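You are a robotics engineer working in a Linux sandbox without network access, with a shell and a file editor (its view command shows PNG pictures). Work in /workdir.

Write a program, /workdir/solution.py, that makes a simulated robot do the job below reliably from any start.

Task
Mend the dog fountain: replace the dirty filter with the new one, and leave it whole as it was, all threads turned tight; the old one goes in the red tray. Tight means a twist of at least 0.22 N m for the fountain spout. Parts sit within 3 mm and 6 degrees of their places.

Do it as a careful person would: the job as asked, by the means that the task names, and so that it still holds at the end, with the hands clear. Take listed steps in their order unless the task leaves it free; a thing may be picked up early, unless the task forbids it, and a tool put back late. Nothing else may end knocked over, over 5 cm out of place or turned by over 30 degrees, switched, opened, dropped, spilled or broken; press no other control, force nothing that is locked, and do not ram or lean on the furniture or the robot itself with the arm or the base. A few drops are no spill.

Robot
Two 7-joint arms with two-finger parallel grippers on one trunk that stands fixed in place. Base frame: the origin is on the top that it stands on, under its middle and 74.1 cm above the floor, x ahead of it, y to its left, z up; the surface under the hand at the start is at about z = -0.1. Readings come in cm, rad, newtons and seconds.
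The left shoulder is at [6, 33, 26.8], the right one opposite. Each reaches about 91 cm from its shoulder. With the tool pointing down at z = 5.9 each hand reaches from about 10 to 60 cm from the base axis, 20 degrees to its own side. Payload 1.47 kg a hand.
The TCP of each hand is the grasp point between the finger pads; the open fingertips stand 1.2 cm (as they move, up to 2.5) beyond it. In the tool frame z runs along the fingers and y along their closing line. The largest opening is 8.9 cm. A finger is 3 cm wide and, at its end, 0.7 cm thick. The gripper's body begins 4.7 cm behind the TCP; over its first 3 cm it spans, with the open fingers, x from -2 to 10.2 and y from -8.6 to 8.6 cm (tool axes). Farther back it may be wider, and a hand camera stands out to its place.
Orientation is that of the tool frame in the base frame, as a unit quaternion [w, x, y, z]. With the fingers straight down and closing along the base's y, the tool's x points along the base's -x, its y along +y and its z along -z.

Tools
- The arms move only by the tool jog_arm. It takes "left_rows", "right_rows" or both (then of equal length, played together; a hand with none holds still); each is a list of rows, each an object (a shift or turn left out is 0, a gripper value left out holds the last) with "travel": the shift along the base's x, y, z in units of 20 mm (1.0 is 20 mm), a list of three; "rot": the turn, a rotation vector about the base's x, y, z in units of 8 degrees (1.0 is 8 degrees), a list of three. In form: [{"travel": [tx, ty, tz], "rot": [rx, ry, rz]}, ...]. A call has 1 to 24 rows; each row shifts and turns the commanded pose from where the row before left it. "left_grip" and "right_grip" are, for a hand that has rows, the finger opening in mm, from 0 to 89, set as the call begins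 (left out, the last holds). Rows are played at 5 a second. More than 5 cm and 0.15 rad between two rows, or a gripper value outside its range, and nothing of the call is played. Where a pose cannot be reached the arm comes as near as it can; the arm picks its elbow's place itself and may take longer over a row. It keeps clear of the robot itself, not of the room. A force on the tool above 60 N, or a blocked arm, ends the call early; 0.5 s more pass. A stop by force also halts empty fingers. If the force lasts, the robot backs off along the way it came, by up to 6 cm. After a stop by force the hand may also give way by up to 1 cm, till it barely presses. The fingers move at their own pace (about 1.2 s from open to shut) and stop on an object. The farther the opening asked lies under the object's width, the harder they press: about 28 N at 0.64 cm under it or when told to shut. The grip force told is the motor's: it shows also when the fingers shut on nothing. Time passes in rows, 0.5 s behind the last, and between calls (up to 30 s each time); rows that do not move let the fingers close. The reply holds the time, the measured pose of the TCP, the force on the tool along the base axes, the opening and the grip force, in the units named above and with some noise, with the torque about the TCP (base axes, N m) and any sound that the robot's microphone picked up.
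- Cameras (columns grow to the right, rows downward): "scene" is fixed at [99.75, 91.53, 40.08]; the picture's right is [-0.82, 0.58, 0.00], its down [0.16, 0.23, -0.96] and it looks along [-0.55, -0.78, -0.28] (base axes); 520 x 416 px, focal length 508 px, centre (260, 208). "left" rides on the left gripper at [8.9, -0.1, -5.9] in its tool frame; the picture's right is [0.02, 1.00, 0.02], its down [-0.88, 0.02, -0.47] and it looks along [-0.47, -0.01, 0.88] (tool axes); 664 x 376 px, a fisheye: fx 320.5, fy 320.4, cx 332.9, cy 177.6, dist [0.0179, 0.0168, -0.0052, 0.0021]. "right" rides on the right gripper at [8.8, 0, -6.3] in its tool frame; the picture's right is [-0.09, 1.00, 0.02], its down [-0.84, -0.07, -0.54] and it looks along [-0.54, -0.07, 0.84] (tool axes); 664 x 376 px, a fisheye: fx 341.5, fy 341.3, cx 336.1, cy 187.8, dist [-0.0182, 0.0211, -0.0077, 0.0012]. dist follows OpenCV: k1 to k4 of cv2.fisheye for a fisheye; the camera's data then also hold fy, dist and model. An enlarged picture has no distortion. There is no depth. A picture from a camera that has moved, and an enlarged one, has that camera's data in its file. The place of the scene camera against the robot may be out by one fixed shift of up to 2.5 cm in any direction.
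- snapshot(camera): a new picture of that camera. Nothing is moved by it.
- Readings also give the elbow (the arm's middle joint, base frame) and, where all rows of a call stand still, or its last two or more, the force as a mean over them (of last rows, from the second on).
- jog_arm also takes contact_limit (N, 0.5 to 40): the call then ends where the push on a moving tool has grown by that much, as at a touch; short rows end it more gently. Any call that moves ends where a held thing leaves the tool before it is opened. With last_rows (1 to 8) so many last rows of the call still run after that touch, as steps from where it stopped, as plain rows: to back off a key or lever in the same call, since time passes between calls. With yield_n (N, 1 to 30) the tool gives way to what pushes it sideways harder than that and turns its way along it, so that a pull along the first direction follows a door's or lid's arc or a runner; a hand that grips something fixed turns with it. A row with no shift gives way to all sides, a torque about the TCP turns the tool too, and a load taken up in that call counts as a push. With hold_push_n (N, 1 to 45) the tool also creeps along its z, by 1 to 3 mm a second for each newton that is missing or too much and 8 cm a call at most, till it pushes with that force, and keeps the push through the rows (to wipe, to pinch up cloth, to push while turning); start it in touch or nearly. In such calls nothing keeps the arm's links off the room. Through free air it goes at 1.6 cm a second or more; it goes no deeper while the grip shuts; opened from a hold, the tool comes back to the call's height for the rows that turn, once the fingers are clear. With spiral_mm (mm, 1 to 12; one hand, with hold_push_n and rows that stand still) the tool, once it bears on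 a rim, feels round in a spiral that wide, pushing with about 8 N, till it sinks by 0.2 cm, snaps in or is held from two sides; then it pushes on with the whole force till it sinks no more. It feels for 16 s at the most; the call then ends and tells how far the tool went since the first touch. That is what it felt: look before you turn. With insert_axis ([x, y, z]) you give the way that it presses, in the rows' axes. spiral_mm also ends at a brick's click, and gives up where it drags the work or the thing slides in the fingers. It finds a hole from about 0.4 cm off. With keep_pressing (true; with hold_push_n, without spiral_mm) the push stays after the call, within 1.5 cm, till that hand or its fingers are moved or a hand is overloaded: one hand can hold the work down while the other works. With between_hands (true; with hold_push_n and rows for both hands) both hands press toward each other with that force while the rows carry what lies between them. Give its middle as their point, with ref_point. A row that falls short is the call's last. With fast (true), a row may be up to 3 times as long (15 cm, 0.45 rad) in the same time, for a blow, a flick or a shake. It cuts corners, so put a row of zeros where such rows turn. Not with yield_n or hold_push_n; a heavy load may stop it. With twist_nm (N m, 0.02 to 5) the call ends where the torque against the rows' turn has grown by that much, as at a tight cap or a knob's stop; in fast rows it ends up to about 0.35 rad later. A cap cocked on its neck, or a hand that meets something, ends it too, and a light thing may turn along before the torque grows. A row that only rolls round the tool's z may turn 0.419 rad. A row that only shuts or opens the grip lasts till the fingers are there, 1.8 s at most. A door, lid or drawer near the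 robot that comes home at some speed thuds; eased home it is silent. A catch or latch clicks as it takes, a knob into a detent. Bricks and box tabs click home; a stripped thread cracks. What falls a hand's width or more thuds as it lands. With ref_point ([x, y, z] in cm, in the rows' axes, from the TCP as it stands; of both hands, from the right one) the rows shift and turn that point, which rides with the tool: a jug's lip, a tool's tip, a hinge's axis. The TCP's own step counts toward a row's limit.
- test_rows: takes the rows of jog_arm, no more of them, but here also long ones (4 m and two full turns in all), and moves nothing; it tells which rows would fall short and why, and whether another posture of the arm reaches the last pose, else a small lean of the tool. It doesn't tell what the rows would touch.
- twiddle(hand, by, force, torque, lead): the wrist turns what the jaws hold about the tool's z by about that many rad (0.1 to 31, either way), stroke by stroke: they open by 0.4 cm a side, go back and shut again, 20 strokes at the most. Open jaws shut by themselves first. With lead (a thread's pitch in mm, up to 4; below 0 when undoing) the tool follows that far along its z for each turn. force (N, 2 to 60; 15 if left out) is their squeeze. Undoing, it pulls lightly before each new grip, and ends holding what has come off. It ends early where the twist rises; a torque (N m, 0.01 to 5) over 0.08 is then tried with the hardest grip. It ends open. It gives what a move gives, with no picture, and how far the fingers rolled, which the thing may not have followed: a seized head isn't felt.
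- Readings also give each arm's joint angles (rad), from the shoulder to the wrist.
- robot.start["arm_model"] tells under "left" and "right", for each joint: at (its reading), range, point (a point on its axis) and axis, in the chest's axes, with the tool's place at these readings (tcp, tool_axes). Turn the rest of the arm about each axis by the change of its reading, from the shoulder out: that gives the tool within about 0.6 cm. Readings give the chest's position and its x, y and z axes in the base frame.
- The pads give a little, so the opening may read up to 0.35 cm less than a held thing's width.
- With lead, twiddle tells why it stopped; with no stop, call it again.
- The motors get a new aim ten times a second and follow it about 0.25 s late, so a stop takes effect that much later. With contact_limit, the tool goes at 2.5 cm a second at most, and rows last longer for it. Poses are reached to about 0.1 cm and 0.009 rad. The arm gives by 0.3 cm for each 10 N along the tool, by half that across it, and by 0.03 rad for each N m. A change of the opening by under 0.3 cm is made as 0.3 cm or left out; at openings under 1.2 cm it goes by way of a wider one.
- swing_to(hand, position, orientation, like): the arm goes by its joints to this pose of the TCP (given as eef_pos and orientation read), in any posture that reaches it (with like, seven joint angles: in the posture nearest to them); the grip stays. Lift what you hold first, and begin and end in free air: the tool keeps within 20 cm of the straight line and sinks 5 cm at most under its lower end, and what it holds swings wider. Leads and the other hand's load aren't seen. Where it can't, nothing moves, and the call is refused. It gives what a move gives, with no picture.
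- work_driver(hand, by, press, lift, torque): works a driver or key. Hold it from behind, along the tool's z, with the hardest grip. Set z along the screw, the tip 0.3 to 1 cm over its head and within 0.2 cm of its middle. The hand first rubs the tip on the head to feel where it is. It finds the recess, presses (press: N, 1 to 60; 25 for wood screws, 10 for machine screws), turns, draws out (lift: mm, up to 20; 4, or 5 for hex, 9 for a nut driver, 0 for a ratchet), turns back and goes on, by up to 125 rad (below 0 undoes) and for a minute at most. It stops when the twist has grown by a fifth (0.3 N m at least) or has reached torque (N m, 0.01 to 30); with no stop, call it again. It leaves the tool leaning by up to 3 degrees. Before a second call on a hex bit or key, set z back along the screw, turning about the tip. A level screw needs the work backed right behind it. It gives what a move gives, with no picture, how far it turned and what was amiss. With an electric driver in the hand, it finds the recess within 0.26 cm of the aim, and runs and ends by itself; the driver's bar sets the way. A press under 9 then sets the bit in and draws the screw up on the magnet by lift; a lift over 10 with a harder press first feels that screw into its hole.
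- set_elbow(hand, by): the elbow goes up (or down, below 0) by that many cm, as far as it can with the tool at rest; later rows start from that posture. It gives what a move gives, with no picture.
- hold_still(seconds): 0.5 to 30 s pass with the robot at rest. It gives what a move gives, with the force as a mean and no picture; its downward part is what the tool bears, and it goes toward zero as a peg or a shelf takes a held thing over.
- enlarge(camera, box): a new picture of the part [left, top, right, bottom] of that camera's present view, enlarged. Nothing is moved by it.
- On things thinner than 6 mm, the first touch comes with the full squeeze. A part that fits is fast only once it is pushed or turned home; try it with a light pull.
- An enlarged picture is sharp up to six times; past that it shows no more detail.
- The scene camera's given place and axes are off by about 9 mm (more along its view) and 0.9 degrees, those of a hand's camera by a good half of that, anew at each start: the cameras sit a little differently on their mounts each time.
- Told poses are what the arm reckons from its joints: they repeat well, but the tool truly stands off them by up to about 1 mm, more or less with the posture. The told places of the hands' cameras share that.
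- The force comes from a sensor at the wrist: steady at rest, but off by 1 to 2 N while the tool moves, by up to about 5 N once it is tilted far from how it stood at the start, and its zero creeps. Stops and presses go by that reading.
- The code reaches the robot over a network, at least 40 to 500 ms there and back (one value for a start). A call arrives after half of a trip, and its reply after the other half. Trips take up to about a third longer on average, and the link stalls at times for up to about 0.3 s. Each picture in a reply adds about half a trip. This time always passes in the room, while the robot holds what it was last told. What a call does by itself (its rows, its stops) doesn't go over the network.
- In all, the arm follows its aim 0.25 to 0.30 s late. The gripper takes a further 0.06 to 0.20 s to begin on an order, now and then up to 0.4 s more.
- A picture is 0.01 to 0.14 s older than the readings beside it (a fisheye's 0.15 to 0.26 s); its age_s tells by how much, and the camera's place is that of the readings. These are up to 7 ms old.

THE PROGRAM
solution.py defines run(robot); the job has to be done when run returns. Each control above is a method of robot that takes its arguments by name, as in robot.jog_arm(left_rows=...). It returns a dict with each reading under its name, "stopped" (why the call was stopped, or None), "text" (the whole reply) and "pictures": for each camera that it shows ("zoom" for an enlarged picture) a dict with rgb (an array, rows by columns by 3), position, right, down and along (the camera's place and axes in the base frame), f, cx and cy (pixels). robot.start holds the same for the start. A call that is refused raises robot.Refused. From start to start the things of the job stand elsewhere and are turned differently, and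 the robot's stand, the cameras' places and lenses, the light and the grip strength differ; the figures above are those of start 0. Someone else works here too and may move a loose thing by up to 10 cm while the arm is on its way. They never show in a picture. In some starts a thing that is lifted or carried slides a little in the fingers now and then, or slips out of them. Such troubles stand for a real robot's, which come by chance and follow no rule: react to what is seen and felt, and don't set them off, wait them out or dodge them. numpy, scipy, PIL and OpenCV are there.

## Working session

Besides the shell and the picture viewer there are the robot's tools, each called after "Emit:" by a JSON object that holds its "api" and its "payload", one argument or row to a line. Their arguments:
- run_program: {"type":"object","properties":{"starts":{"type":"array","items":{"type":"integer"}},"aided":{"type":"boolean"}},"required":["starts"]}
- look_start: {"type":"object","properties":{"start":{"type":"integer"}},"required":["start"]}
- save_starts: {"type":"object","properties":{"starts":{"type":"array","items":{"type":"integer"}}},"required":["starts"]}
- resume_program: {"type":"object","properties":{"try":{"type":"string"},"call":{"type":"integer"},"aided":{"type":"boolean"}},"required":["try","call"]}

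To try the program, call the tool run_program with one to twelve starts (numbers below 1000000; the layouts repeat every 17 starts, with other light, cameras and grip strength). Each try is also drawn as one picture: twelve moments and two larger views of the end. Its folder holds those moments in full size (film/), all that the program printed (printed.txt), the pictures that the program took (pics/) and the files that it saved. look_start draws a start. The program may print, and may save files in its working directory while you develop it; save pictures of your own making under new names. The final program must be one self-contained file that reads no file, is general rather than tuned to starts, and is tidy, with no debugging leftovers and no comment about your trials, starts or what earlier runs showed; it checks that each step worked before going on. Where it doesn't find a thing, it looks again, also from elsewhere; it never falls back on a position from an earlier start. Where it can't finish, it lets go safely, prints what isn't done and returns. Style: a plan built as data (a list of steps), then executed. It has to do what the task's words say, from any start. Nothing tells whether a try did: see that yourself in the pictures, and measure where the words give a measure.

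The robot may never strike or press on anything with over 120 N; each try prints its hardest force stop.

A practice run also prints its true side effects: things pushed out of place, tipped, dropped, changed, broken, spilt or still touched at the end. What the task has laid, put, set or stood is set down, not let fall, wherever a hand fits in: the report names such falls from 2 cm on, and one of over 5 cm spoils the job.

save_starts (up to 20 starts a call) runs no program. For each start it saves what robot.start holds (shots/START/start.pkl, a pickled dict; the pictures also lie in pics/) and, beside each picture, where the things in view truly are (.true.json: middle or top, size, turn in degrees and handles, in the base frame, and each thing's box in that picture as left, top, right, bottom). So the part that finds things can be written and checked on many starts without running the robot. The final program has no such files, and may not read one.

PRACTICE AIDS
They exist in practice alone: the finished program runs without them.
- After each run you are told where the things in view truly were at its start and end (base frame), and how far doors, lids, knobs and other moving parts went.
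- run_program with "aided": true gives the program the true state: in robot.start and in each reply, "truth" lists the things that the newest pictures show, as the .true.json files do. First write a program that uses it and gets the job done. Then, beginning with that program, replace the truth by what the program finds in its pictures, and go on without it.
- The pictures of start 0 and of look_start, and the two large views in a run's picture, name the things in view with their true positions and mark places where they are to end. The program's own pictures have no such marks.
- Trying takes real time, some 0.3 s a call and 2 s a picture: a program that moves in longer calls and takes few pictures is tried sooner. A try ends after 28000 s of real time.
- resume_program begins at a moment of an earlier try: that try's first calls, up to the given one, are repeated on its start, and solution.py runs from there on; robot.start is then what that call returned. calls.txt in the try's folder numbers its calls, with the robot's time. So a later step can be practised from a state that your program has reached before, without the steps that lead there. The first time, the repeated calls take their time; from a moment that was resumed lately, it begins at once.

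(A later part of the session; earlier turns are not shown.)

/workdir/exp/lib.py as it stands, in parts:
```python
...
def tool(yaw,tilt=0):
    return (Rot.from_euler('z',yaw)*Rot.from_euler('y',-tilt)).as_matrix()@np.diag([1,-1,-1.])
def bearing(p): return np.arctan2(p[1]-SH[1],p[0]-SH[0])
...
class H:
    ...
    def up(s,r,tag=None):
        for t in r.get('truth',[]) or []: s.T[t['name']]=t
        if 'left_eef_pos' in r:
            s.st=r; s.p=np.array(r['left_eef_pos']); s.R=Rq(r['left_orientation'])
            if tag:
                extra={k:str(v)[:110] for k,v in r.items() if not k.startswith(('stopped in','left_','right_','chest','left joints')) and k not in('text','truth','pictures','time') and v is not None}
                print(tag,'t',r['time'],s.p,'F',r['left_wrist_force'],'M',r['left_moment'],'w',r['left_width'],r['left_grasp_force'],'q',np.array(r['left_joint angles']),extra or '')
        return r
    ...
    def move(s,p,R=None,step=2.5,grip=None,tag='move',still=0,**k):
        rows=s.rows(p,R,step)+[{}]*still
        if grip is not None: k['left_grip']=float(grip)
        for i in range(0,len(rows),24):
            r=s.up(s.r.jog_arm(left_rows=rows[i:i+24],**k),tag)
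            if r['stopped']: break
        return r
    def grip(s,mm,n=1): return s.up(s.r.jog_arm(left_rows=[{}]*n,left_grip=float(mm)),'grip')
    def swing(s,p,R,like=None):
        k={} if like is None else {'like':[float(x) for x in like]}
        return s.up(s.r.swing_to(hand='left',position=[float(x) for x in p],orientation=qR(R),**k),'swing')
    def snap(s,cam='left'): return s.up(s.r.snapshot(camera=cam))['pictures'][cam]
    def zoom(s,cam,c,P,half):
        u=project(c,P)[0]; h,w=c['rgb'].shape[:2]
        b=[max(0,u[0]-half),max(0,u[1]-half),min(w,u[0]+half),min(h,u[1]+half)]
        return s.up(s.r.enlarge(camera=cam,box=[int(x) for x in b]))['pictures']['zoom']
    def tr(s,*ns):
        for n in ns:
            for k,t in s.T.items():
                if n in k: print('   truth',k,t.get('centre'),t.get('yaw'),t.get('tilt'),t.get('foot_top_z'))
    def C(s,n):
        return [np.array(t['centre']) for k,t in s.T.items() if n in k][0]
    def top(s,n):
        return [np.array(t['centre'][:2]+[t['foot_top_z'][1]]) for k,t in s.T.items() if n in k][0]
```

```bash
cd /workdir; tail -2 runs/005_start0/calls.txt; cat >> exp/lib.py <<'E'
    def profile(s,xy,dzs,R,name,lim=30):
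        out=[]; z=s.p[2]
        for dz in dzs:
            r=s.up(s.r.jog_arm(left_rows=[{'travel':[0,0,dz/2]},{},{}]))
            F=r.get('left_mean force',r['left_wrist_force'])
            out.append(f"{s.p[2]:.2f}:({F[0]:.1f},{F[1]:.1f},{F[2]:.1f})"+(' '+str(r['sound']) if r.get('sound') else '')+''.join(f' {k}={v}' for k,v in r.items() if 'hear' in k or 'micro' in k))
            if abs(F[2])>lim: break
        print(name,' '.join(out))
    def fine(h,p,R):
        h.move(p,R,tag=None); h.move(p,R,still=2,tag=None)
E
cat > exp/e4.py <<'E'
def run(robot):
    h=H(robot); sc=h.snap('scene')
    ax=h.C('bowl'); b=bearing(ax); R=tool(b)
    def park(xy,z,w):
        p=h.p.copy()
        h.move([p[0],p[1],21],R,tag=None)
        h.move([*xy,21],R,tag=None)
        h.move([*xy,z+1],R,tag=None)
        h.move([*xy,z-1],R,step=0.2,contact_limit=3,tag=None)
        h.grip(w); h.move([*xy,22],R,tag=None)
    h.profile(ax,[0.2]*6,R,'spout up')
    park((30,38),3.0,50)
    t=h.top('dish'); h.move([t[0],t[1],22],R,grip=45,tag=None); h.fine(t+[0,0,0.9],R); h.grip(0)
    h.profile(ax,[0.1]*6+[0.5]*18,R,'dish up'); h.snap('scene'); h.tr('dish','cage','dirty','bowl')
    h.profile(ax,[-0.5]*17+[-0.15]*12,R,'dish down',15); h.snap('scene'); h.tr('dish','cage','dirty','bowl')
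    h.profile(ax,[0.15]*10,R,'dish up')
    park((38,28),7.2,50)
    t=h.top('dirty'); h.move([t[0],t[1],22],R,grip=66,tag=None); h.fine(t+[0,0,0.3],R); h.grip(0)
    h.profile(ax,[0.1]*6+[0.5]*18,R,'filter up'); h.snap('scene'); h.tr('dirty','bowl')
    h.profile(ax,[-0.25]*10+[-0.5]*12+[-0.15]*12,R,'filter down',15); h.snap('scene'); h.tr('dirty','bowl')
    print(h.st['text'][-300:])
E
cat exp/lib.py exp/e4.py > solution.py
```

```text
99 239.0 s jog_arm
100 239.4 s snapshot
```

Emit:
{"api": "resume_program", "payload": {
  "try": "004_start0",
  "call": 17,
  "aided": true
}}

```text
start 0: the program ran to its end; ended at 342 s after 152 calls; force stops 0; side effects: fountain dirty is still touched; picture: runs/007_start0/film.png
truly, at the start (base frame, cm): fountain bowl middle [57.9, 28.3, 5.9], turned -166.0 degrees; new filter middle [83.3, 19.3, 2.0], turned -120.0 degrees; filter cage middle [57.9, 28.3, 5.7], turned -166.0 degrees; drinking dish middle [57.9, 28.3, 8.9], turned -166.0 degrees; fountain spout middle [57.9, 28.3, 11.7], turned -113.0 degrees; dirty filter middle [57.9, 28.3, 5.4], turned -166.0 degrees; fountain scrap top [17.2, 13.4, 0.3], turned -168.0 degrees; dog fountain leaflet middle [54.2, 1.8, 13.2], turned -171.0 degrees; red tray middle [17.2, 13.4, 1.6], turned -168.0 degrees; yellow t-shirt middle [61.4, -24.2, 3.1], its own corners (two of the hem, then the upper outer ends) [[60.5, -16.3, 0.1], [61.8, -23.5, 0.1], [51.9, -29.7, 0.0], [68.8, -18.3, 0.0]], the middle of its top edge [59.7, -32.7, 0.4], 20% lying open
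truly, at the end (base frame, cm): fountain bowl middle [58.1, 28.4, 5.9], turned -163.0 degrees; new filter middle [83.3, 19.3, 2.0], turned -120.0 degrees; filter cage middle [38.0, 28.0, 1.9], turned -164.0 degrees; drinking dish middle [38.0, 28.0, 5.1], turned -164.0 degrees; fountain spout middle [29.9, 38.0, 1.3], turned 69.0 degrees; dirty filter middle [58.1, 28.4, 5.4], turned -163.0 degrees; fountain scrap top [17.2, 13.4, 0.3], turned -168.0 degrees; dog fountain leaflet middle [54.2, 1.8, 13.2], turned -171.0 degrees; green parts tray middle [89.5, 17.2, 0.5], turned -177.0 degrees; red tray middle [17.2, 13.4, 1.6], turned -168.0 degrees; yellow t-shirt middle [61.4, -24.2, 3.1], its own corners (two of the hem, then the upper outer ends) [[60.5, -16.3, 0.1], [61.8, -23.5, 0.1], [51.9, -29.7, 0.0], [68.8, -18.3, 0.0]], the middle of its top edge [59.7, -32.7, 0.4], 20% lying open
 [7.6, 10.1]
   truth filter cage [58.1, 28.4, 5.7] -163.0 0 [3.7, 7.6]
   truth dirty filter [58.0, 28.4, 5.4] -163.0 0 [3.7, 7.1]
   truth fountain bowl [58.0, 28.4, 5.9] -163.0 0 [-0.1, 12.0]
dish up 11.00:(-1.7,0.5,9.0) 11.00:(0.3,0.3,5.5) 10.99:(0.3,0.0,3.8) 10.99:(-0.3,0.0,1.2) 11.09:(-0.2,-0.0,-0.9) 11.30:(-0.2,-0.1,-1.1) 11.41:(-0.2,-0.1,-1.1) 11.59:(-0.2,0.1,-1.1) 11.76:(-0.2,0.0,-1.1) 11.92:(-0.1,0.0,-1.3)
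grip t 243.4 [37.97 28.02  7.25] F [-0.2, -0.3, -0.1] M [0.05, -0.03, 0.01] w 5.05 0.0 q [ 0.13 -0.18  0.03  2.75  0.01  0.57  0.06] 
grip t 253.9 [57.96 28.4   7.38] F [-0.4, 0.0, 0.2] M [-0.02, -0.03, 0.0] w 4.52 27.0 q [ 0.09  0.38 -0.    2.02  0.    0.74 -0.01] 
filter up 7.38:(0.2,-0.2,-0.5) 7.61:(-0.2,-0.1,-3.7) 7.66:(-0.2,-0.1,-4.3) 7.71:(-0.0,-0.1,-4.4) 7.85:(-0.2,-0.1,-4.4) 7.96:(-0.4,0.0,-4.2) 8.41:(-0.5,-0.2,-4.3) 9.18:(-0.4,-0.1,-2.9) 9.46:(-0.5,-0.1,-4.2) 9.92:(-0.5,-0.0,-4.2) 10.49:(-0.2,-0.2,-4.3) 10.98:(-0.6,0.0,-4.2) 11.45:(-0.6,-0.1,-4.2) 11.94:(-0.5,-0.2,-4.2) 12.54:(-0.1,-0.4,-3.9) 12.94:(-0.6,-0.4,-4.0) 13.45:(-0.5,-0.1,-3.9) 13.96:(-0.3,-0.1,-4.3) 14.43:(-0.5,-0.0,-4.2) 15.11:(-0.2,0.3,-2.4) 15.48:(-0.5,-0.3,-3.2) 15.99:(-0.3,-0.2,-0.1) 16.45:(-0.1,-0.1,-0.1) 16.93:(-0.3,-0.1,-0.1)
   truth dirty filter [57.9, 28.4, 14.9] -163.0 0 [13.2, 16.6]
   truth fountain bowl [57.8, 28.4, 5.9] -163.0 0 [-0.1, 12.0]
filter down 16.73:(-0.1,-0.1,-0.2) 16.47:(-0.1,-0.3,-0.2) 16.21:(-0.2,-0.3,-0.1) 15.99:(-0.2,-0.1,-0.3) 15.74:(-0.2,-0.2,-0.1) 15.50:(-0.7,-0.2,0.3) 15.48:(-0.4,-0.0,2.8) 15.20:(-0.9,-0.0,4.1) 14.95:(-0.7,0.6,4.2) 14.65:(-0.7,0.1,3.9) 14.27:(0.2,0.1,4.1) 13.80:(0.6,0.1,3.9) 13.25:(0.2,0.1,4.1) 12.76:(0.2,0.1,4.3) 12.29:(0.3,-0.0,4.1) 11.74:(0.2,0.0,4.2) 11.29:(0.6,0.1,4.2) 10.69:(0.3,0.1,4.3) 10.23:(0.5,0.2,4.0) 9.74:(0.1,-0.1,4.1) 9.26:(-0.2,0.2,4.2) 8.69:(0.3,-0.0,4.1) 8.63:(0.3,-0.1,4.1) 8.48:(0.1,-0.1,4.0) 8.35:(0.0,0.1,4.0) 8.16:(-0.1,0.1,4.0) 8.03:(-0.2,0.1,4.1) 7.84:(-0.1,0.1,4.0) 7.72:(0.1,0.1,4.0) 7.60:(0.2,0.0,4.1) 7.42:(0.3,-0.0,4.1) 7.37:(-0.5,0.1,6.1) 7.37:(-1.2,0.0,8.3) 7.36:(-1.6,-0.4,11.1)
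   truth dirty filter [58.1, 28.4, 5.4] -163.0 0 [3.7, 7.1]
   truth fountain bowl [58.1, 28.4, 5.9] -163.0 0 [-0.1, 12.0]
grasp_force: 0.0
right_joint angles: [0.759, 0.035, 0.07, 1.831, -0.003, 1.276, -2.311]
right_elbow: [10.29, -28.4, 55.91]
left joints allow a turn about the tool's z of: [3.665, -3.665]
chest position: [-0.01, -0.0, 26.8]
chest axes: [[1.0, 0.0, 0.0002], [0.0, 1.0, 0.0001], [-0.0002, -0.0001, 1.0]]
```

```bash
cd /workdir; sed -E 's/q \[[^]]*\]//' $(ls -d runs/* | tail -1)/printed.txt | head -14
```

```text
spout up 14.64:(-0.2,0.1,-0.0) 14.80:(-0.2,0.1,0.0) 15.00:(-0.0,0.1,0.0) 15.18:(-0.1,0.3,-0.1) 15.36:(-0.1,0.2,-0.1) 15.57:(-0.1,0.1,0.0)
grip t 126.5 [30.02 38.03  3.03] F [-0.4, 0.3, 0.3] M [-0.04, -0.05, 0.0] w 5.05 0.1  
grip t 137.4 [57.88 28.36 11.01] F [-0.1, 0.0, 0.1] M [0.0, -0.02, 0.0] w 2.58 28.2  
dish up 11.22:(-0.1,-0.0,-0.1) 11.32:(-0.1,-0.1,-1.1) 11.43:(-0.1,-0.0,-1.1) 11.52:(-0.2,0.0,-1.1) 11.63:(-0.2,0.0,-1.1) 11.68:(-0.2,0.0,-1.1) 12.20:(-0.2,-0.1,-0.9) 12.64:(-0.2,-0.1,-1.1) 13.16:(-0.3,-0.0,-1.0) 13.68:(-0.2,-0.0,-0.9) 14.17:(-0.2,0.1,-1.1) 14.61:(-0.2,-0.1,-1.1) 15.19:(-0.3,0.1,-1.0) 15.68:(-0.3,0.0,-1.0) 16.14:(-0.2,-0.0,-1.1) 16.66:(-0.3,0.0,-0.9) 17.13:(-0.2,0.1,-1.1) 17.67:(-0.2,0.1,-1.0) 18.16:(-0.2,0.1,-1.1) 18.68:(-0.2,0.1,-0.9) 19.15:(-0.1,0.1,-1.0) 19.65:(-0.2,0.1,-1.0) 20.16:(-0.2,-0.1,-1.0) 20.65:(-0.2,0.1,-1.1)
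   truth drinking dish [57.9, 28.4, 18.5] -163.0 0 [17.2, 19.7]
   truth filter cage [57.9, 28.4, 15.3] -163.0 0 [13.3, 17.2]
   truth dirty filter [57.9, 28.4, 5.4] -163.0 0 [3.7, 7.1]
   truth fountain bowl [57.9, 28.4, 5.9] -163.0 0 [-0.1, 12.0]
dish down 20.21:(-0.2,0.1,-1.0) 19.67:(-0.2,0.1,-1.1) 19.17:(-0.2,0.0,-1.0) 18.68:(-0.1,-0.0,-1.0) 18.16:(-0.3,0.1,-1.1) 17.67:(-0.1,0.1,-1.2) 17.11:(-0.2,0.1,-1.1) 16.69:(-0.2,0.1,-1.0) 16.15:(-0.1,0.0,-1.0) 15.65:(-0.3,0.1,-1.1) 15.19:(-0.2,0.0,-1.1) 14.67:(-0.2,-0.1,-1.0) 14.15:(-0.2,-0.1,-1.1) 13.68:(-0.1,-0.0,-1.2) 13.13:(-0.2,-0.1,-1.0) 12.62:(-0.1,0.0,-1.2) 12.21:(-0.3,0.0,-1.1) 11.99:(-0.2,0.0,-0.9) 11.87:(-0.2,0.0,-0.9) 11.72:(-0.2,0.0,-1.0) 11.58:(-0.3,-0.0,-1.0) 11.40:(-0.2,0.1,-1.0) 11.29:(-0.2,0.1,-1.0) 11.15:(-0.2,-0.0,-0.9) 11.00:(-0.3,0.1,-0.1) 11.00:(-0.4,0.1,2.4) 11.02:(-1.6,0.1,6.3) 11.01:(-0.3,0.4,7.1) 11.00:(-1.8,0.4,10.4)
   truth drinking dish [58.1, 28.4, 8.8] -163.0 0 [7.6, 10.1]
   truth filter cage [58.1, 28.4, 5.7] -163.0 0 [3.7, 7.6]
   truth dirty filter [58.0, 28.4, 5.4] -163.0 0 [3.7, 7.1]
   truth fountain bowl [58.0, 28.4, 5.9] -163.0 0 [-0.1, 12.0]
dish up 11.00:(-1.7,0.5,9.0) 11.00:(0.3,0.3,5.5) 10.99:(0.3,0.0,3.8) 10.99:(-0.3,0.0,1.2) 11.09:(-0.2,-0.0,-0.9) 11.30:(-0.2,-0.1,-1.1) 11.41:(-0.2,-0.1,-1.1) 11.59:(-0.2,0.1,-1.1) 11.76:(-0.2,0.0,-1.1) 11.92:(-0.1,0.0,-1.3)
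```

```bash
cd /workdir; tail -1 runs/007_start0/calls.txt; cat > exp/e5.py <<'E'
def run(robot):
    h=H(robot); sc=h.snap('scene'); h.snap()
    ax=h.top('bowl'); b=bearing(ax); R0=tool(b); fine=h.fine
    h.move(h.p+[0,0,0.3],R0)
    h.grip(66); h.move(h.p+[0,0,15],R0,tag=None); h.snap()
    t=h.top('dish')
    h.move([*t[:2],22],R0,grip=50,tag=None); fine(t+[0,0,0.9],R0); h.grip(0); h.move(h.p+[0,0,13.5],R0); h.snap(); h.tr('dish','cage')
    off=h.top('dish')-h.p
    fine(ax+[0,0,7]-off,R0)
    h.move(h.p+[0,0,-9.5],R0,step=0.4,contact_limit=4); h.snap('scene'); h.tr('dish','cage','bowl')
    h.grip(45); h.move(h.p+[0,0,10],R0,tag=None)
    t=h.top('spout')
    h.move([*t[:2],20],R0,grip=50,tag=None); fine(t+[0,0,0.2],R0); h.grip(0); h.move(h.p+[0,0,15],R0); h.snap(); h.tr('spout')
    off=h.top('spout')-h.p
    fine(ax+[0,0,3.4]-off,R0)
    h.move(h.p+[0,0,-3],R0,step=0.2,contact_limit=4); h.snap(); h.tr('spout')
    for i in range(3):
        r=h.up(robot.twiddle(hand='left',by=25,force=20,torque=0.3,lead=2),'twiddle'); h.snap(); h.tr('spout','bowl','dish')
        print(r['stopped'])
        if r['stopped']: break
E
cat exp/lib.py exp/e5.py > solution.py
```

```text
169 341.6 s snapshot
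```

Emit:
{"api": "resume_program", "payload": {
  "try": "007_start0",
  "call": 169,
  "aided": true
}}

```text
start 0: the program ran to its end; ended at 586 s after 34 calls; force stops 0; side effects: the hand isn't clear of fountain spout; picture: runs/008_start0/film.png
truly, at the start (base frame, cm): fountain bowl middle [57.9, 28.3, 5.9], turned -166.0 degrees; new filter middle [83.3, 19.3, 2.0], turned -120.0 degrees; filter cage middle [57.9, 28.3, 5.7], turned -166.0 degrees; drinking dish middle [57.9, 28.3, 8.9], turned -166.0 degrees; fountain spout middle [57.9, 28.3, 11.7], turned -113.0 degrees; dirty filter middle [57.9, 28.3, 5.4], turned -166.0 degrees; fountain scrap top [17.2, 13.4, 0.3], turned -168.0 degrees; dog fountain leaflet middle [54.2, 1.8, 13.2], turned -171.0 degrees; red tray middle [17.2, 13.4, 1.6], turned -168.0 degrees; yellow t-shirt middle [61.4, -24.2, 3.1], its own corners (two of the hem, then the upper outer ends) [[60.5, -16.3, 0.1], [61.8, -23.5, 0.1], [51.9, -29.7, 0.0], [68.8, -18.3, 0.0]], the middle of its top edge [59.7, -32.7, 0.4], 20% lying open
truly, at the end (base frame, cm): fountain bowl middle [58.0, 28.4, 5.9], turned 90.0 degrees; new filter middle [83.3, 19.3, 2.0], turned -120.0 degrees; filter cage middle [58.1, 28.4, 5.7], turned 89.0 degrees; drinking dish middle [58.1, 28.4, 8.9], turned 89.0 degrees; fountain spout middle [58.0, 28.4, 11.4], turned 91.0 degrees; dirty filter middle [58.0, 28.4, 5.4], turned 90.0 degrees; fountain scrap top [17.2, 13.4, 0.3], turned -168.0 degrees; dog fountain leaflet middle [54.2, 1.8, 13.2], turned -171.0 degrees; green parts tray middle [89.5, 17.2, 0.5], turned -177.0 degrees; red tray middle [17.2, 13.4, 1.6], turned -168.0 degrees; yellow t-shirt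 middle [61.4, -24.2, 3.1], its own corners (two of the hem, then the upper outer ends) [[60.5, -16.3, 0.1], [61.8, -23.5, 0.1], [51.9, -29.7, 0.0], [68.8, -18.3, 0.0]], the middle of its top edge [59.7, -32.7, 0.4], 20% lying open
0.11 -0.48  0.04  2.56  0.02  1.06  0.05] 
   truth drinking dish [38.0, 28.0, 18.5] -164.0 0 [17.2, 19.8]
   truth filter cage [37.9, 28.0, 15.3] -164.0 0 [13.3, 17.3]
move t 371.1 [58.19 28.43 10.91] F [0.1, -0.2, 0.3] M [0.05, 0.0, 0.03] w 2.58 27.9 q [ 0.08  0.32  0.01  1.99 -0.01  0.83  0.01] {'stopped': 'stopped in row 24 (left hand): the force on the tool changed by as much as was asked; the commanded pose now l'}
   truth drinking dish [58.1, 28.4, 8.8] -164.0 0 [7.6, 10.1]
   truth filter cage [58.1, 28.4, 5.7] -164.0 0 [3.7, 7.6]
   truth fountain bowl [58.2, 28.4, 5.9] -163.0 0 [-0.1, 12.0]
grip t 373.0 [58.2  28.43 10.9 ] F [-0.2, -0.1, 0.1] M [0.02, -0.03, 0.01] w 4.52 0.1 q [ 0.08  0.32  0.01  1.99 -0.01  0.83  0.01] 
grip t 383.5 [29.86 38.    2.93] F [-0.6, -0.3, 0.4] M [0.03, -0.07, 0.01] w 2.96 27.9 q [-0.07 -0.3  -0.18  3.05 -0.13  0.39 -0.21] 
move t 386.4 [29.94 37.99 17.85] F [-0.3, 0.0, -0.1] M [0.0, -0.05, 0.0] w 2.96 27.8 q [-0.07 -0.8  -0.12  2.83 -0.1   1.11 -0.21] 
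   truth fountain spout [30.0, 38.0, 16.2] 69.0 1 [14.8, 17.6]
move t 395.5 [58.1  28.4  13.72] F [0.6, -0.4, 0.4] M [0.06, -0.06, 0.01] w 2.96 28.0 q [ 0.08  0.27  0.01  1.97 -0.    0.9  -0.  ] {'stopped': 'stopped in row 11 (left hand): the force on the tool changed by as much as was asked; the commanded pose now l'}
   truth fountain spout [58.2, 28.4, 12.1] 69.0 0 [10.8, 13.5]
twiddle t 459.7 [58.07 28.34 13.23] F [-0.3, -0.2, 0.1] M [0.03, -0.04, 0.01] w 4.45 0.1 q [-0.27  0.31  0.39  1.96 -0.16  0.91 -2.7 ] {'fingers rolled': '18.5', 'strokes': '7'}
   truth fountain spout [58.2, 28.4, 11.6] 89.0 0 [10.2, 12.9]
   truth fountain bowl [58.2, 28.4, 5.9] -174.0 0 [-0.1, 12.0]
   truth drinking dish [58.1, 28.5, 8.9] -176.0 0 [7.6, 10.1]
None
twiddle t 522.8 [58.03 28.34 13.08] F [-0.4, -0.1, 0.1] M [0.02, -0.04, 0.0] w 4.45 0.0 q [-0.28  0.3   0.4   1.98 -0.15  0.88 -2.71] {'fingers rolled': '15.708', 'strokes': '6'}
   truth fountain spout [57.8, 28.3, 11.4] -89.0 0 [10.1, 12.8]
   truth fountain bowl [57.8, 28.3, 5.9] -91.0 0 [-0.1, 12.0]
   truth drinking dish [57.8, 28.3, 8.9] -93.0 0 [7.6, 10.1]
None
twiddle t 585.4 [57.87 28.36 13.01] F [-0.8, 0.0, 0.1] M [0.0, -0.11, 0.0] w 4.45 0.0 q [-0.29  0.3   0.4   1.99 -0.14  0.87 -2.73] {'fingers rolled': '15.708', 'strokes': '6'}
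   truth fountain spout [58.0, 28.4, 11.4] 91.0 0 [10.1, 12.8]
   truth fountain bowl [58.0, 28.4, 5.9] 90.0 0 [-0.1, 12.0]
   truth drinking dish [58.1, 28.4, 8.9] 89.0 0 [7.6, 10.1]
None
```

```bash
cd /workdir; tail -8 runs/008_start0/calls.txt; cat > exp/e6.py <<'E'
def run(robot):
    h=H(robot); h.snap()
    t=h.top('spout'); b=bearing(t); R0=tool(b); fine=h.fine
    fine(t+[0,0,0.2],R0); h.grip(0)
    h.profile(t,[0.15]*5+[-0.15]*5,R0,'weigh')
    for push in (None,8,16):
        for i in range(8):
            k={} if push is None else dict(hold_push_n=push,keep_pressing=True)
            r=h.up(robot.jog_arm(left_rows=[{}]*(5 if i==0 else 1)+[{'rot':[0,0,-0.2]}]+[{}]*2,**k),f'push {push}')
        h.snap(); h.tr('spout','bowl','dish')
    print(r['text'])
E
cat exp/lib.py exp/e6.py > solution.py
```

```text
196 395.5 s jog_arm
197 395.9 s snapshot
198 459.7 s twiddle
199 460.0 s snapshot
200 522.8 s twiddle
201 523.1 s snapshot
202 585.4 s twiddle
203 585.8 s snapshot
```

Emit:
{"api": "resume_program", "payload": {
  "try": "008_start0",
  "call": 203,
  "aided": true
}}

```text
start 0: the program ran to its end; ended at 654 s after 41 calls; force stops 0; side effects: fountain spout is still touched; picture: runs/009_start0/film.png
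truly, at the start (base frame, cm): fountain bowl middle [57.9, 28.3, 5.9], turned -166.0 degrees; new filter middle [83.3, 19.3, 2.0], turned -120.0 degrees; filter cage middle [57.9, 28.3, 5.7], turned -166.0 degrees; drinking dish middle [57.9, 28.3, 8.9], turned -166.0 degrees; fountain spout middle [57.9, 28.3, 11.7], turned -113.0 degrees; dirty filter middle [57.9, 28.3, 5.4], turned -166.0 degrees; fountain scrap top [17.2, 13.4, 0.3], turned -168.0 degrees; dog fountain leaflet middle [54.2, 1.8, 13.2], turned -171.0 degrees; red tray middle [17.2, 13.4, 1.6], turned -168.0 degrees; yellow t-shirt middle [61.4, -24.2, 3.1], its own corners (two of the hem, then the upper outer ends) [[60.5, -16.3, 0.1], [61.8, -23.5, 0.1], [51.9, -29.7, 0.0], [68.8, -18.3, 0.0]], the middle of its top edge [59.7, -32.7, 0.4], 20% lying open
truly, at the end (base frame, cm): fountain bowl middle [58.5, 28.2, 5.9], turned 60.0 degrees; new filter middle [83.3, 19.3, 2.0], turned -120.0 degrees; filter cage middle [58.6, 28.2, 5.7], turned 58.0 degrees; drinking dish middle [58.6, 28.2, 8.9], turned 58.0 degrees; fountain spout middle [58.5, 28.2, 11.4], turned 61.0 degrees; dirty filter middle [58.5, 28.2, 5.4], turned 60.0 degrees; fountain scrap top [17.2, 13.4, 0.3], turned -168.0 degrees; dog fountain leaflet middle [54.2, 1.8, 13.2], turned -171.0 degrees; green parts tray middle [89.5, 17.2, 0.5], turned -177.0 degrees; red tray middle [17.2, 13.4, 1.6], turned -168.0 degrees; yellow t-shirt middle [61.4, -24.2, 3.1], its own corners (two of the hem, then the upper outer ends) [[60.5, -16.3, 0.1], [61.8, -23.5, 0.1], [51.9, -29.7, 0.0], [68.8, -18.3, 0.0]], the middle of its top edge [59.7, -32.7, 0.4], 20% lying open
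 -0.39] 
push 8 t 638.5 [58.23 28.29 12.92] F [-1.2, 0.1, 8.6] M [-0.01, -0.07, 0.14] w 2.96 27.4 q [-0.    0.29  0.1   1.97 -0.04  0.88 -0.41] 
   truth fountain spout [58.3, 28.2, 11.4] 71.0 0 [10.1, 12.8]
   truth fountain bowl [58.3, 28.2, 5.9] 70.0 0 [-0.1, 12.0]
   truth drinking dish [58.3, 28.2, 8.9] 68.0 0 [7.6, 10.1]
push 16 t 641.4 [58.37 28.28 12.89] F [-1.1, -0.7, 15.0] M [0.0, -0.05, 0.2] w 2.93 28.0 q [-0.01  0.29  0.1   1.97 -0.04  0.87 -0.45] 
push 16 t 643.1 [58.44 28.29 12.91] F [-0.9, -0.4, 15.8] M [0.02, -0.17, 0.19] w 2.93 27.2 q [-0.01  0.29  0.11  1.97 -0.04  0.87 -0.47] 
push 16 t 644.8 [58.51 28.33 12.91] F [-1.3, 0.1, 16.4] M [-0.06, -0.03, 0.2] w 2.93 28.2 q [-0.01  0.3   0.11  1.97 -0.04  0.87 -0.5 ] 
push 16 t 646.4 [58.48 28.29 12.9 ] F [-1.9, 0.8, 16.5] M [-0.08, -0.16, 0.07] w 2.93 27.6 q [-0.02  0.3   0.12  1.97 -0.04  0.87 -0.53] 
push 16 t 648.2 [58.48 28.3  12.89] F [-1.4, 0.0, 16.2] M [-0.18, 0.0, 0.15] w 2.93 27.6 q [-0.02  0.3   0.12  1.97 -0.05  0.87 -0.55] 
push 16 t 649.9 [58.44 28.23 12.86] F [0.2, -0.3, 15.9] M [0.12, -0.08, 0.14] w 2.93 28.0 q [-0.03  0.29  0.12  1.97 -0.04  0.86 -0.58] 
push 16 t 651.6 [58.48 28.22 12.86] F [-0.3, -0.5, 15.9] M [-0.14, -0.12, 0.18] w 2.93 28.2 q [-0.03  0.29  0.13  1.97 -0.04  0.87 -0.6 ] 
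push 16 t 653.3 [58.45 28.27 12.85] F [-0.3, -0.3, 16.1] M [-0.08, -0.04, 0.18] w 2.93 27.4 q [-0.03  0.29  0.13  1.97 -0.05  0.86 -0.64] 
   truth fountain spout [58.5, 28.2, 11.4] 61.0 0 [10.1, 12.8]
   truth fountain bowl [58.5, 28.2, 5.9] 60.0 0 [-0.1, 12.0]
   truth drinking dish [58.6, 28.2, 8.9] 58.0 0 [7.6, 10.1]
time: 653.3
left_eef_pos: [58.45, 28.27, 12.85]
left_orientation: [-0.001, 0.929, -0.371, 0.006]
left_wrist_force: [-0.3, -0.3, 16.1]
left_mean force: [-0.38, -0.43, 15.92]
left_still pressing with: 16
left_moment: [-0.08, -0.04, 0.18]
left_width: 2.93
left_grasp_force: 27.4
left_joint angles: [-0.033, 0.295, 0.131, 1.972, -0.049, 0.864, -0.637]
left_elbow: [19.5, 32.8, 53.3]
right_eef_pos: [39.05, 2.98, 28.69]
right_orientation: [0.0, 0.0, 1.0, 0.0]
right_wrist_force: [-0.3, 0.1, 0.2]
right_mean force: [-0.32, 0.14, 0.22]
right_moment: [0.0, -0.04, 0.01]
right_width: 8.89
right_grasp_force: 0.0
right_joint angles: [0.757, 0.035, 0.072, 1.831, -0.003, 1.276, -2.311]
right_elbow: [10.28, -28.41, 55.9]
left joints allow a turn about the tool's z of: [2.967, -3.84]
chest position: [-0.02, -0.0, 26.8]
chest axes: [[1.0, 0.0, 0.0003], [0.0, 1.0, 0.0001], [-0.0003, -0.0001, 1.0]]
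```

```bash
cd /workdir; sed -E 's/q \[[^]]*\]//' $(ls -d runs/* | tail -1)/printed.txt | head -32 | cut -c1-260
```

```text
grip t 595.2 [57.96 28.35 12.99] F [-0.7, 0.3, 1.0] M [-0.17, -0.04, -0.07] w 3.0 27.8  
weigh 13.00:(-0.6,-0.1,-3.6) 13.00:(-0.6,-0.1,-7.4) 13.08:(-0.7,-0.1,-10.4) 13.28:(-0.6,-0.2,-10.5) 13.40:(-0.7,-0.2,-10.4) 13.23:(-0.6,-0.1,-10.5) 13.09:(-0.4,-0.2,-10.6) 12.98:(-0.6,-0.3,-9.3) 12.98:(-0.6,-0.3,-6.6) 12.98:(-0.8,-0.3,-1.8)
push None t 612.1 [58.   28.3  12.98] F [-0.5, -0.6, 0.3] M [0.27, -0.08, 0.09] w 3.0 27.8  
push None t 613.8 [57.99 28.29 12.98] F [-0.8, -0.1, 0.4] M [0.09, -0.1, 0.08] w 3.0 27.8  
push None t 615.5 [57.99 28.3  12.98] F [-0.6, -0.1, 0.3] M [0.18, -0.09, 0.06] w 2.96 27.9  
push None t 617.2 [57.99 28.3  12.98] F [-0.7, 0.0, 0.5] M [-0.16, -0.08, -0.07] w 2.96 27.8  
push None t 619.0 [57.99 28.31 12.98] F [-0.4, -0.3, 0.3] M [0.2, -0.06, 0.07] w 2.96 27.8  
push None t 620.6 [57.99 28.31 12.98] F [-0.8, 0.1, 0.4] M [-0.1, -0.1, 0.01] w 2.96 28.4  
push None t 622.2 [57.99 28.31 12.98] F [-0.6, 0.2, 0.4] M [0.13, -0.1, 0.08] w 2.96 28.3  
push None t 623.9 [57.99 28.31 12.97] F [-0.8, -0.5, 0.4] M [0.03, -0.11, -0.05] w 2.96 28.0  
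   truth fountain spout [58.0, 28.3, 11.4] 79.0 0 [10.1, 12.8]
   truth fountain bowl [58.0, 28.3, 5.9] 78.0 0 [-0.1, 12.0]
   truth drinking dish [58.1, 28.3, 8.9] 77.0 0 [7.6, 10.1]
push 8 t 626.8 [58.25 28.31 12.96] F [-1.1, 0.0, 8.5] M [0.0, -0.08, 0.06] w 2.96 27.9  
push 8 t 628.4 [58.25 28.33 12.96] F [-1.5, -0.2, 8.6] M [0.08, -0.09, 0.08] w 2.96 28.3  
push 8 t 630.1 [58.26 28.32 12.95] F [-1.7, 0.0, 8.6] M [-0.08, -0.07, 0.07] w 2.96 28.2  
push 8 t 631.8 [58.22 28.32 12.94] F [-1.6, 0.4, 9.0] M [0.03, -0.03, -0.02] w 2.96 28.5  
push 8 t 633.5 [58.26 28.29 12.94] F [-0.5, 0.2, 8.3] M [-0.05, -0.08, 0.11] w 2.96 28.0  
push 8 t 635.2 [58.24 28.26 12.93] F [0.5, -0.3, 6.4] M [-0.1, -0.06, 0.01] w 2.96 27.9  
push 8 t 636.8 [58.21 28.29 12.93] F [-0.3, -0.1, 6.6] M [-0.08, -0.14, 0.04] w 2.96 27.8  
push 8 t 638.5 [58.23 28.29 12.92] F [-1.2, 0.1, 8.6] M [-0.01, -0.07, 0.14] w 2.96 27.4  
   truth fountain spout [58.3, 28.2, 11.4] 71.0 0 [10.1, 12.8]
   truth fountain bowl [58.3, 28.2, 5.9] 70.0 0 [-0.1, 12.0]
   truth drinking dish [58.3, 28.2, 8.9] 68.0 0 [7.6, 10.1]
push 16 t 641.4 [58.37 28.28 12.89] F [-1.1, -0.7, 15.0] M [0.0, -0.05, 0.2] w 2.93 28.0  
push 16 t 643.1 [58.44 28.29 12.91] F [-0.9, -0.4, 15.8] M [0.02, -0.17, 0.19] w 2.93 27.2  
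push 16 t 644.8 [58.51 28.33 12.91] F [-1.3, 0.1, 16.4] M [-0.06, -0.03, 0.2] w 2.93 28.2  
push 16 t 646.4 [58.48 28.29 12.9 ] F [-1.9, 0.8, 16.5] M [-0.08, -0.16, 0.07] w 2.93 27.6  
push 16 t 648.2 [58.48 28.3  12.89] F [-1.4, 0.0, 16.2] M [-0.18, 0.0, 0.15] w 2.93 27.6  
push 16 t 649.9 [58.44 28.23 12.86] F [0.2, -0.3, 15.9] M [0.12, -0.08, 0.14] w 2.93 28.0  
push 16 t 651.6 [58.48 28.22 12.86] F [-0.3, -0.5, 15.9] M [-0.14, -0.12, 0.18] w 2.93 28.2  
push 16 t 653.3 [58.45 28.27 12.85] F [-0.3, -0.3, 16.1] M [-0.08, -0.04, 0.18] w 2.93 27.4  
```

```bash
cd /workdir; cat > exp/e6.py <<'E'
def run(robot):
    h=H(robot); h.snap()
    t=h.top('spout'); b=bearing(t); R0=tool(b+1.5); fine=h.fine
    fine(t+[0,0,0.2],R0); h.grip(0)
    for push in (None,15,28,40):
        for tw in (0.15,0.25,0.35,0.5,0.7):
            k={} if push is None else dict(hold_push_n=push,keep_pressing=True)
            if push: h.up(robot.jog_arm(left_rows=[{}]*6,**k))
            R1=h.R; m=h.st['left_moment'][2]
            r=h.up(robot.jog_arm(left_rows=[{'rot':[0,0,-0.3]}]*8,twist_nm=tw,**k))
            print(push,tw,'turned',np.degrees(Rot.from_matrix(h.R@R1.T).as_rotvec()[2]).round(1),h.p,m,r['left_moment'],r['left_wrist_force'],str(r['stopped'])[:200], [ (k,v) for k,v in r.items() if 'sound' in k])
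            h.snap(); print('     ',[(n,h.T[n]['yaw']) for n in ('fountain spout','fountain bowl','drinking dish')])
            if not r['stopped']: break
E
cat exp/lib.py exp/e6.py > solution.py
```

```text
(no output)
```

Emit:
{"api": "resume_program", "payload": {
  "try": "008_start0",
  "call": 203,
  "aided": true
}}

```text
start 0: the program ran to its end; ended at 606 s after 15 calls; force stops 0; side effects: fountain spout is still touched; picture: runs/010_start0/film.png
truly, at the start (base frame, cm): fountain bowl middle [57.9, 28.3, 5.9], turned -166.0 degrees; new filter middle [83.3, 19.3, 2.0], turned -120.0 degrees; filter cage middle [57.9, 28.3, 5.7], turned -166.0 degrees; drinking dish middle [57.9, 28.3, 8.9], turned -166.0 degrees; fountain spout middle [57.9, 28.3, 11.7], turned -113.0 degrees; dirty filter middle [57.9, 28.3, 5.4], turned -166.0 degrees; fountain scrap top [17.2, 13.4, 0.3], turned -168.0 degrees; dog fountain leaflet middle [54.2, 1.8, 13.2], turned -171.0 degrees; red tray middle [17.2, 13.4, 1.6], turned -168.0 degrees; yellow t-shirt middle [61.4, -24.2, 3.1], its own corners (two of the hem, then the upper outer ends) [[60.5, -16.3, 0.1], [61.8, -23.5, 0.1], [51.9, -29.7, 0.0], [68.8, -18.3, 0.0]], the middle of its top edge [59.7, -32.7, 0.4], 20% lying open
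truly, at the end (base frame, cm): fountain bowl middle [58.1, 28.2, 5.9], turned 90.0 degrees; new filter middle [83.3, 19.3, 2.0], turned -120.0 degrees; filter cage middle [58.1, 28.2, 5.7], turned 88.0 degrees; drinking dish middle [58.1, 28.2, 8.9], turned 88.0 degrees; fountain spout middle [58.1, 28.2, 11.4], turned 90.0 degrees; dirty filter middle [58.0, 28.2, 5.4], turned 90.0 degrees; fountain scrap top [17.2, 13.4, 0.3], turned -168.0 degrees; dog fountain leaflet middle [54.2, 1.8, 13.2], turned -171.0 degrees; green parts tray middle [89.5, 17.2, 0.5], turned -177.0 degrees; red tray middle [17.2, 13.4, 1.6], turned -168.0 degrees; yellow t-shirt middle [61.4, -24.2, 3.1], its own corners (two of the hem, then the upper outer ends) [[60.5, -16.3, 0.1], [61.8, -23.5, 0.1], [51.9, -29.7, 0.0], [68.8, -18.3, 0.0]], the middle of its top edge [59.7, -32.7, 0.4], 20% lying open
grip t 592.7 [58.02 28.22 13.  ] F [-0.7, 0.5, 1.0] M [-0.04, 0.04, -0.02] w 2.96 28.0 q [-0.98  1.62  1.88  1.86 -1.53  1.87 -3.06] 
None 0.15 turned 0.2 [58.01 28.21 13.  ] -0.02 [-0.09, 0.22, -0.02] [-0.6, 0.2, 1.4] None []
      [('fountain spout', 91.0), ('fountain bowl', 90.0), ('drinking dish', 89.0)]
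15 0.15 turned 0.0 [58.05 28.19 12.99] 0.01 [0.03, 0.02, -0.01] [-1.7, 1.2, 16.1] None []
      [('fountain spout', 91.0), ('fountain bowl', 90.0), ('drinking dish', 89.0)]
28 0.15 turned 0.0 [58.14 28.17 12.48] 0.1 [0.03, 0.07, 0.05] [-1.8, 0.7, 26.8] None []
      [('fountain spout', 90.0), ('fountain bowl', 90.0), ('drinking dish', 88.0)]
40 0.15 turned 0.0 [58.15 28.17 12.47] 0.06 [0.01, -0.02, 0.06] [-2.0, 0.5, 26.2] None []
      [('fountain spout', 90.0), ('fountain bowl', 90.0), ('drinking dish', 88.0)]
```

```bash
cd /workdir; sed -E 's/q \[[^]]*\]//' $(ls -d runs/* | tail -1)/printed.txt | head -14 | cut -c1-160
```

```text
grip t 592.7 [58.02 28.22 13.  ] F [-0.7, 0.5, 1.0] M [-0.04, 0.04, -0.02] w 2.96 28.0  
None 0.15 turned 0.2 [58.01 28.21 13.  ] -0.02 [-0.09, 0.22, -0.02] [-0.6, 0.2, 1.4] None []
      [('fountain spout', 91.0), ('fountain bowl', 90.0), ('drinking dish', 89.0)]
15 0.15 turned 0.0 [58.05 28.19 12.99] 0.01 [0.03, 0.02, -0.01] [-1.7, 1.2, 16.1] None []
      [('fountain spout', 91.0), ('fountain bowl', 90.0), ('drinking dish', 89.0)]
28 0.15 turned 0.0 [58.14 28.17 12.48] 0.1 [0.03, 0.07, 0.05] [-1.8, 0.7, 26.8] None []
      [('fountain spout', 90.0), ('fountain bowl', 90.0), ('drinking dish', 88.0)]
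40 0.15 turned 0.0 [58.15 28.17 12.47] 0.06 [0.01, -0.02, 0.06] [-2.0, 0.5, 26.2] None []
      [('fountain spout', 90.0), ('fountain bowl', 90.0), ('drinking dish', 88.0)]
```

```bash
cd /workdir; sed -i 's/    fine(t+\[0,0,0.2\],R0); h.grip(0)/    h.move(h.p,tool(b),tag=None); fine(t+[0,0,0.2],R0); h.grip(0)/' exp/e6.py; cat exp/lib.py exp/e6.py > solution.py
```

```text
(no output)
```

Emit:
{"api": "resume_program", "payload": {
  "try": "008_start0",
  "call": 203,
  "aided": true
}}

```text
start 0: the program ran to its end; ended at 636 s after 28 calls; force stops 0; side effects: fountain dish is still touched; fountain spout is still touched; picture: runs/011_start0/film.png
truly, at the start (base frame, cm): fountain bowl middle [57.9, 28.3, 5.9], turned -166.0 degrees; new filter middle [83.3, 19.3, 2.0], turned -120.0 degrees; filter cage middle [57.9, 28.3, 5.7], turned -166.0 degrees; drinking dish middle [57.9, 28.3, 8.9], turned -166.0 degrees; fountain spout middle [57.9, 28.3, 11.7], turned -113.0 degrees; dirty filter middle [57.9, 28.3, 5.4], turned -166.0 degrees; fountain scrap top [17.2, 13.4, 0.3], turned -168.0 degrees; dog fountain leaflet middle [54.2, 1.8, 13.2], turned -171.0 degrees; red tray middle [17.2, 13.4, 1.6], turned -168.0 degrees; yellow t-shirt middle [61.4, -24.2, 3.1], its own corners (two of the hem, then the upper outer ends) [[60.5, -16.3, 0.1], [61.8, -23.5, 0.1], [51.9, -29.7, 0.0], [68.8, -18.3, 0.0]], the middle of its top edge [59.7, -32.7, 0.4], 20% lying open
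truly, at the end (base frame, cm): fountain bowl middle [62.7, 27.9, 5.9], turned 9.0 degrees; new filter middle [83.3, 19.3, 2.0], turned -120.0 degrees; filter cage middle [62.7, 27.8, 5.7], turned 7.0 degrees; drinking dish middle [62.7, 27.8, 8.9], turned 7.0 degrees; fountain spout middle [62.7, 27.9, 11.4], turned 9.0 degrees; dirty filter middle [62.7, 27.9, 5.4], turned 9.0 degrees; fountain scrap top [17.2, 13.4, 0.3], turned -168.0 degrees; dog fountain leaflet middle [54.2, 1.8, 13.2], turned -171.0 degrees; green parts tray middle [89.5, 17.2, 0.5], turned -177.0 degrees; red tray middle [17.2, 13.4, 1.6], turned -168.0 degrees; yellow t-shirt middle [61.4, -24.2, 3.1], its own corners (two of the hem, then the upper outer ends) [[60.5, -16.3, 0.1], [61.8, -23.5, 0.1], [51.9, -29.7, 0.0], [68.8, -18.3, 0.0]], the middle of its top edge [59.7, -32.7, 0.4], 20% lying open
grip t 598.8 [57.93 28.31 13.09] F [-0.4, 0.2, 0.1] M [0.08, -0.33, 0.04] w 2.96 27.9 q [ 0.22  0.28 -0.14  1.98  0.05  0.88  1.46] 
None 0.15 turned -18.9 [57.94 28.34 13.09] 0.04 [-0.01, -0.05, 0.0] [-1.0, 0.0, 0.7] None []
      [('fountain spout', 73.0), ('fountain bowl', 72.0), ('drinking dish', 71.0)]
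15 0.15 turned -2.0 [58.28 28.28 13.04] 0.01 [-0.06, -0.25, 0.0] [-1.3, -0.3, 0.6] stopped in row 3 (left hand): the torque grew by the amount asked; the commanded pose is now the measured one []
      [('fountain spout', 73.0), ('fountain bowl', 72.0), ('drinking dish', 71.0)]
15 0.25 turned -19.3 [58.73 28.28 13.  ] 0.02 [0.05, 0.03, 0.18] [0.3, -0.7, 14.4] None []
      [('fountain spout', 54.0), ('fountain bowl', 54.0), ('drinking dish', 52.0)]
28 0.15 turned -4.3 [58.83 28.25 12.27] 0.0 [0.05, 0.0, 0.0] [-1.3, -0.3, 0.5] stopped in row 3 (left hand): the torque grew by the amount asked; the commanded pose is now the measured one []
      [('fountain spout', 52.0), ('fountain bowl', 51.0), ('drinking dish', 50.0)]
28 0.25 turned -18.5 [59.83 28.23 10.45] 0.07 [0.31, 0.29, 0.24] [-1.1, -0.7, 27.2] None []
      [('fountain spout', 34.0), ('fountain bowl', 33.0), ('drinking dish', 32.0)]
40 0.15 turned -0.1 [60.13 28.21 10.45] 0.06 [0.11, 0.06, 0.02] [-2.0, 0.0, 2.7] stopped in row 2 (left hand): the torque grew by the amount asked; the commanded pose is now the measured one []
      [('fountain spout', 33.0), ('fountain bowl', 32.0), ('drinking dish', 31.0)]
40 0.25 turned -5.1 [61.27 28.06 10.44] -0.01 [0.13, 0.18, 0.02] [-1.5, 0.0, 3.4] stopped in row 3 (left hand): the torque grew by the amount asked; the commanded pose is now the measured one []
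      [('fountain spout', 28.0), ('fountain bowl', 27.0), ('drinking dish', 26.0)]
40 0.35 turned -18.2 [62.59 27.95 10.44] -0.04 [0.22, 0.91, 0.39] [-0.3, -0.4, 39.7] None []
      [('fountain spout', 9.0), ('fountain bowl', 9.0), ('drinking dish', 7.0)]
```

```bash
cd /workdir; sed -E 's/q \[[^]]*\]//' $(ls -d runs/* | tail -1)/printed.txt | head -16 | cut -c1-160
```

```text
grip t 598.8 [57.93 28.31 13.09] F [-0.4, 0.2, 0.1] M [0.08, -0.33, 0.04] w 2.96 27.9  
None 0.15 turned -18.9 [57.94 28.34 13.09] 0.04 [-0.01, -0.05, 0.0] [-1.0, 0.0, 0.7] None []
      [('fountain spout', 73.0), ('fountain bowl', 72.0), ('drinking dish', 71.0)]
15 0.15 turned -2.0 [58.28 28.28 13.04] 0.01 [-0.06, -0.25, 0.0] [-1.3, -0.3, 0.6] stopped in row 3 (left hand): the torque grew by the amount asked; the comman
      [('fountain spout', 73.0), ('fountain bowl', 72.0), ('drinking dish', 71.0)]
15 0.25 turned -19.3 [58.73 28.28 13.  ] 0.02 [0.05, 0.03, 0.18] [0.3, -0.7, 14.4] None []
      [('fountain spout', 54.0), ('fountain bowl', 54.0), ('drinking dish', 52.0)]
28 0.15 turned -4.3 [58.83 28.25 12.27] 0.0 [0.05, 0.0, 0.0] [-1.3, -0.3, 0.5] stopped in row 3 (left hand): the torque grew by the amount asked; the commanded 
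      [('fountain spout', 52.0), ('fountain bowl', 51.0), ('drinking dish', 50.0)]
28 0.25 turned -18.5 [59.83 28.23 10.45] 0.07 [0.31, 0.29, 0.24] [-1.1, -0.7, 27.2] None []
      [('fountain spout', 34.0), ('fountain bowl', 33.0), ('drinking dish', 32.0)]
40 0.15 turned -0.1 [60.13 28.21 10.45] 0.06 [0.11, 0.06, 0.02] [-2.0, 0.0, 2.7] stopped in row 2 (left hand): the torque grew by the amount asked; the commande
      [('fountain spout', 33.0), ('fountain bowl', 32.0), ('drinking dish', 31.0)]
40 0.25 turned -5.1 [61.27 28.06 10.44] -0.01 [0.13, 0.18, 0.02] [-1.5, 0.0, 3.4] stopped in row 3 (left hand): the torque grew by the amount asked; the command
      [('fountain spout', 28.0), ('fountain bowl', 27.0), ('drinking dish', 26.0)]
40 0.35 turned -18.2 [62.59 27.95 10.44] -0.04 [0.22, 0.91, 0.39] [-0.3, -0.4, 39.7] None []
```

```bash
cd /workdir; cat > exp/e7.py <<'E'
def run(robot):
    h=H(robot); c0=robot.start['pictures']['left']; R0=h.R; p0=h.p
    def cam():
        c=dict(c0); M=h.R@R0.T
        for k in ('right','down','along'): c[k]=M@c0[k]
        c['position']=h.p+M@(c0['position']-p0); return c
    sp=h.top('spout'); b=bearing(sp); R=tool(b); D=[]
    h.swing(sp+[0,0,20],R,[-b,0.2,0,1.8,0,1.2,0])
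    for (dx,dy,dz,yaw,tilt) in [(0,0,18,0,0),(-8,0,14,0,0),(0,0,6,0,0),(0,0,6,-70,0),(0,0,14,-70,0),(0,0,14,30,0),(0,0,14,120,0),(0,0,6,120,0),(0,0,6,60,0),(-4,0,7,0,30),(-4,6,12,0,15),(-4,-5,12,0,15)]:
        h.fine(sp+[dx,dy,dz],tool(b+np.radians(yaw),np.radians(tilt)))
        z=h.zoom('left',cam(),sp,55); s=h.snap()
        D.append(dict(p=h.p,R=h.R,z=z,s=s,q=h.st['left_joint angles']))
    pickle.dump((D,h.T),open('cal.pkl','wb'))
E
cat exp/lib.py exp/e7.py > solution.py
```

```text
(no output)
```

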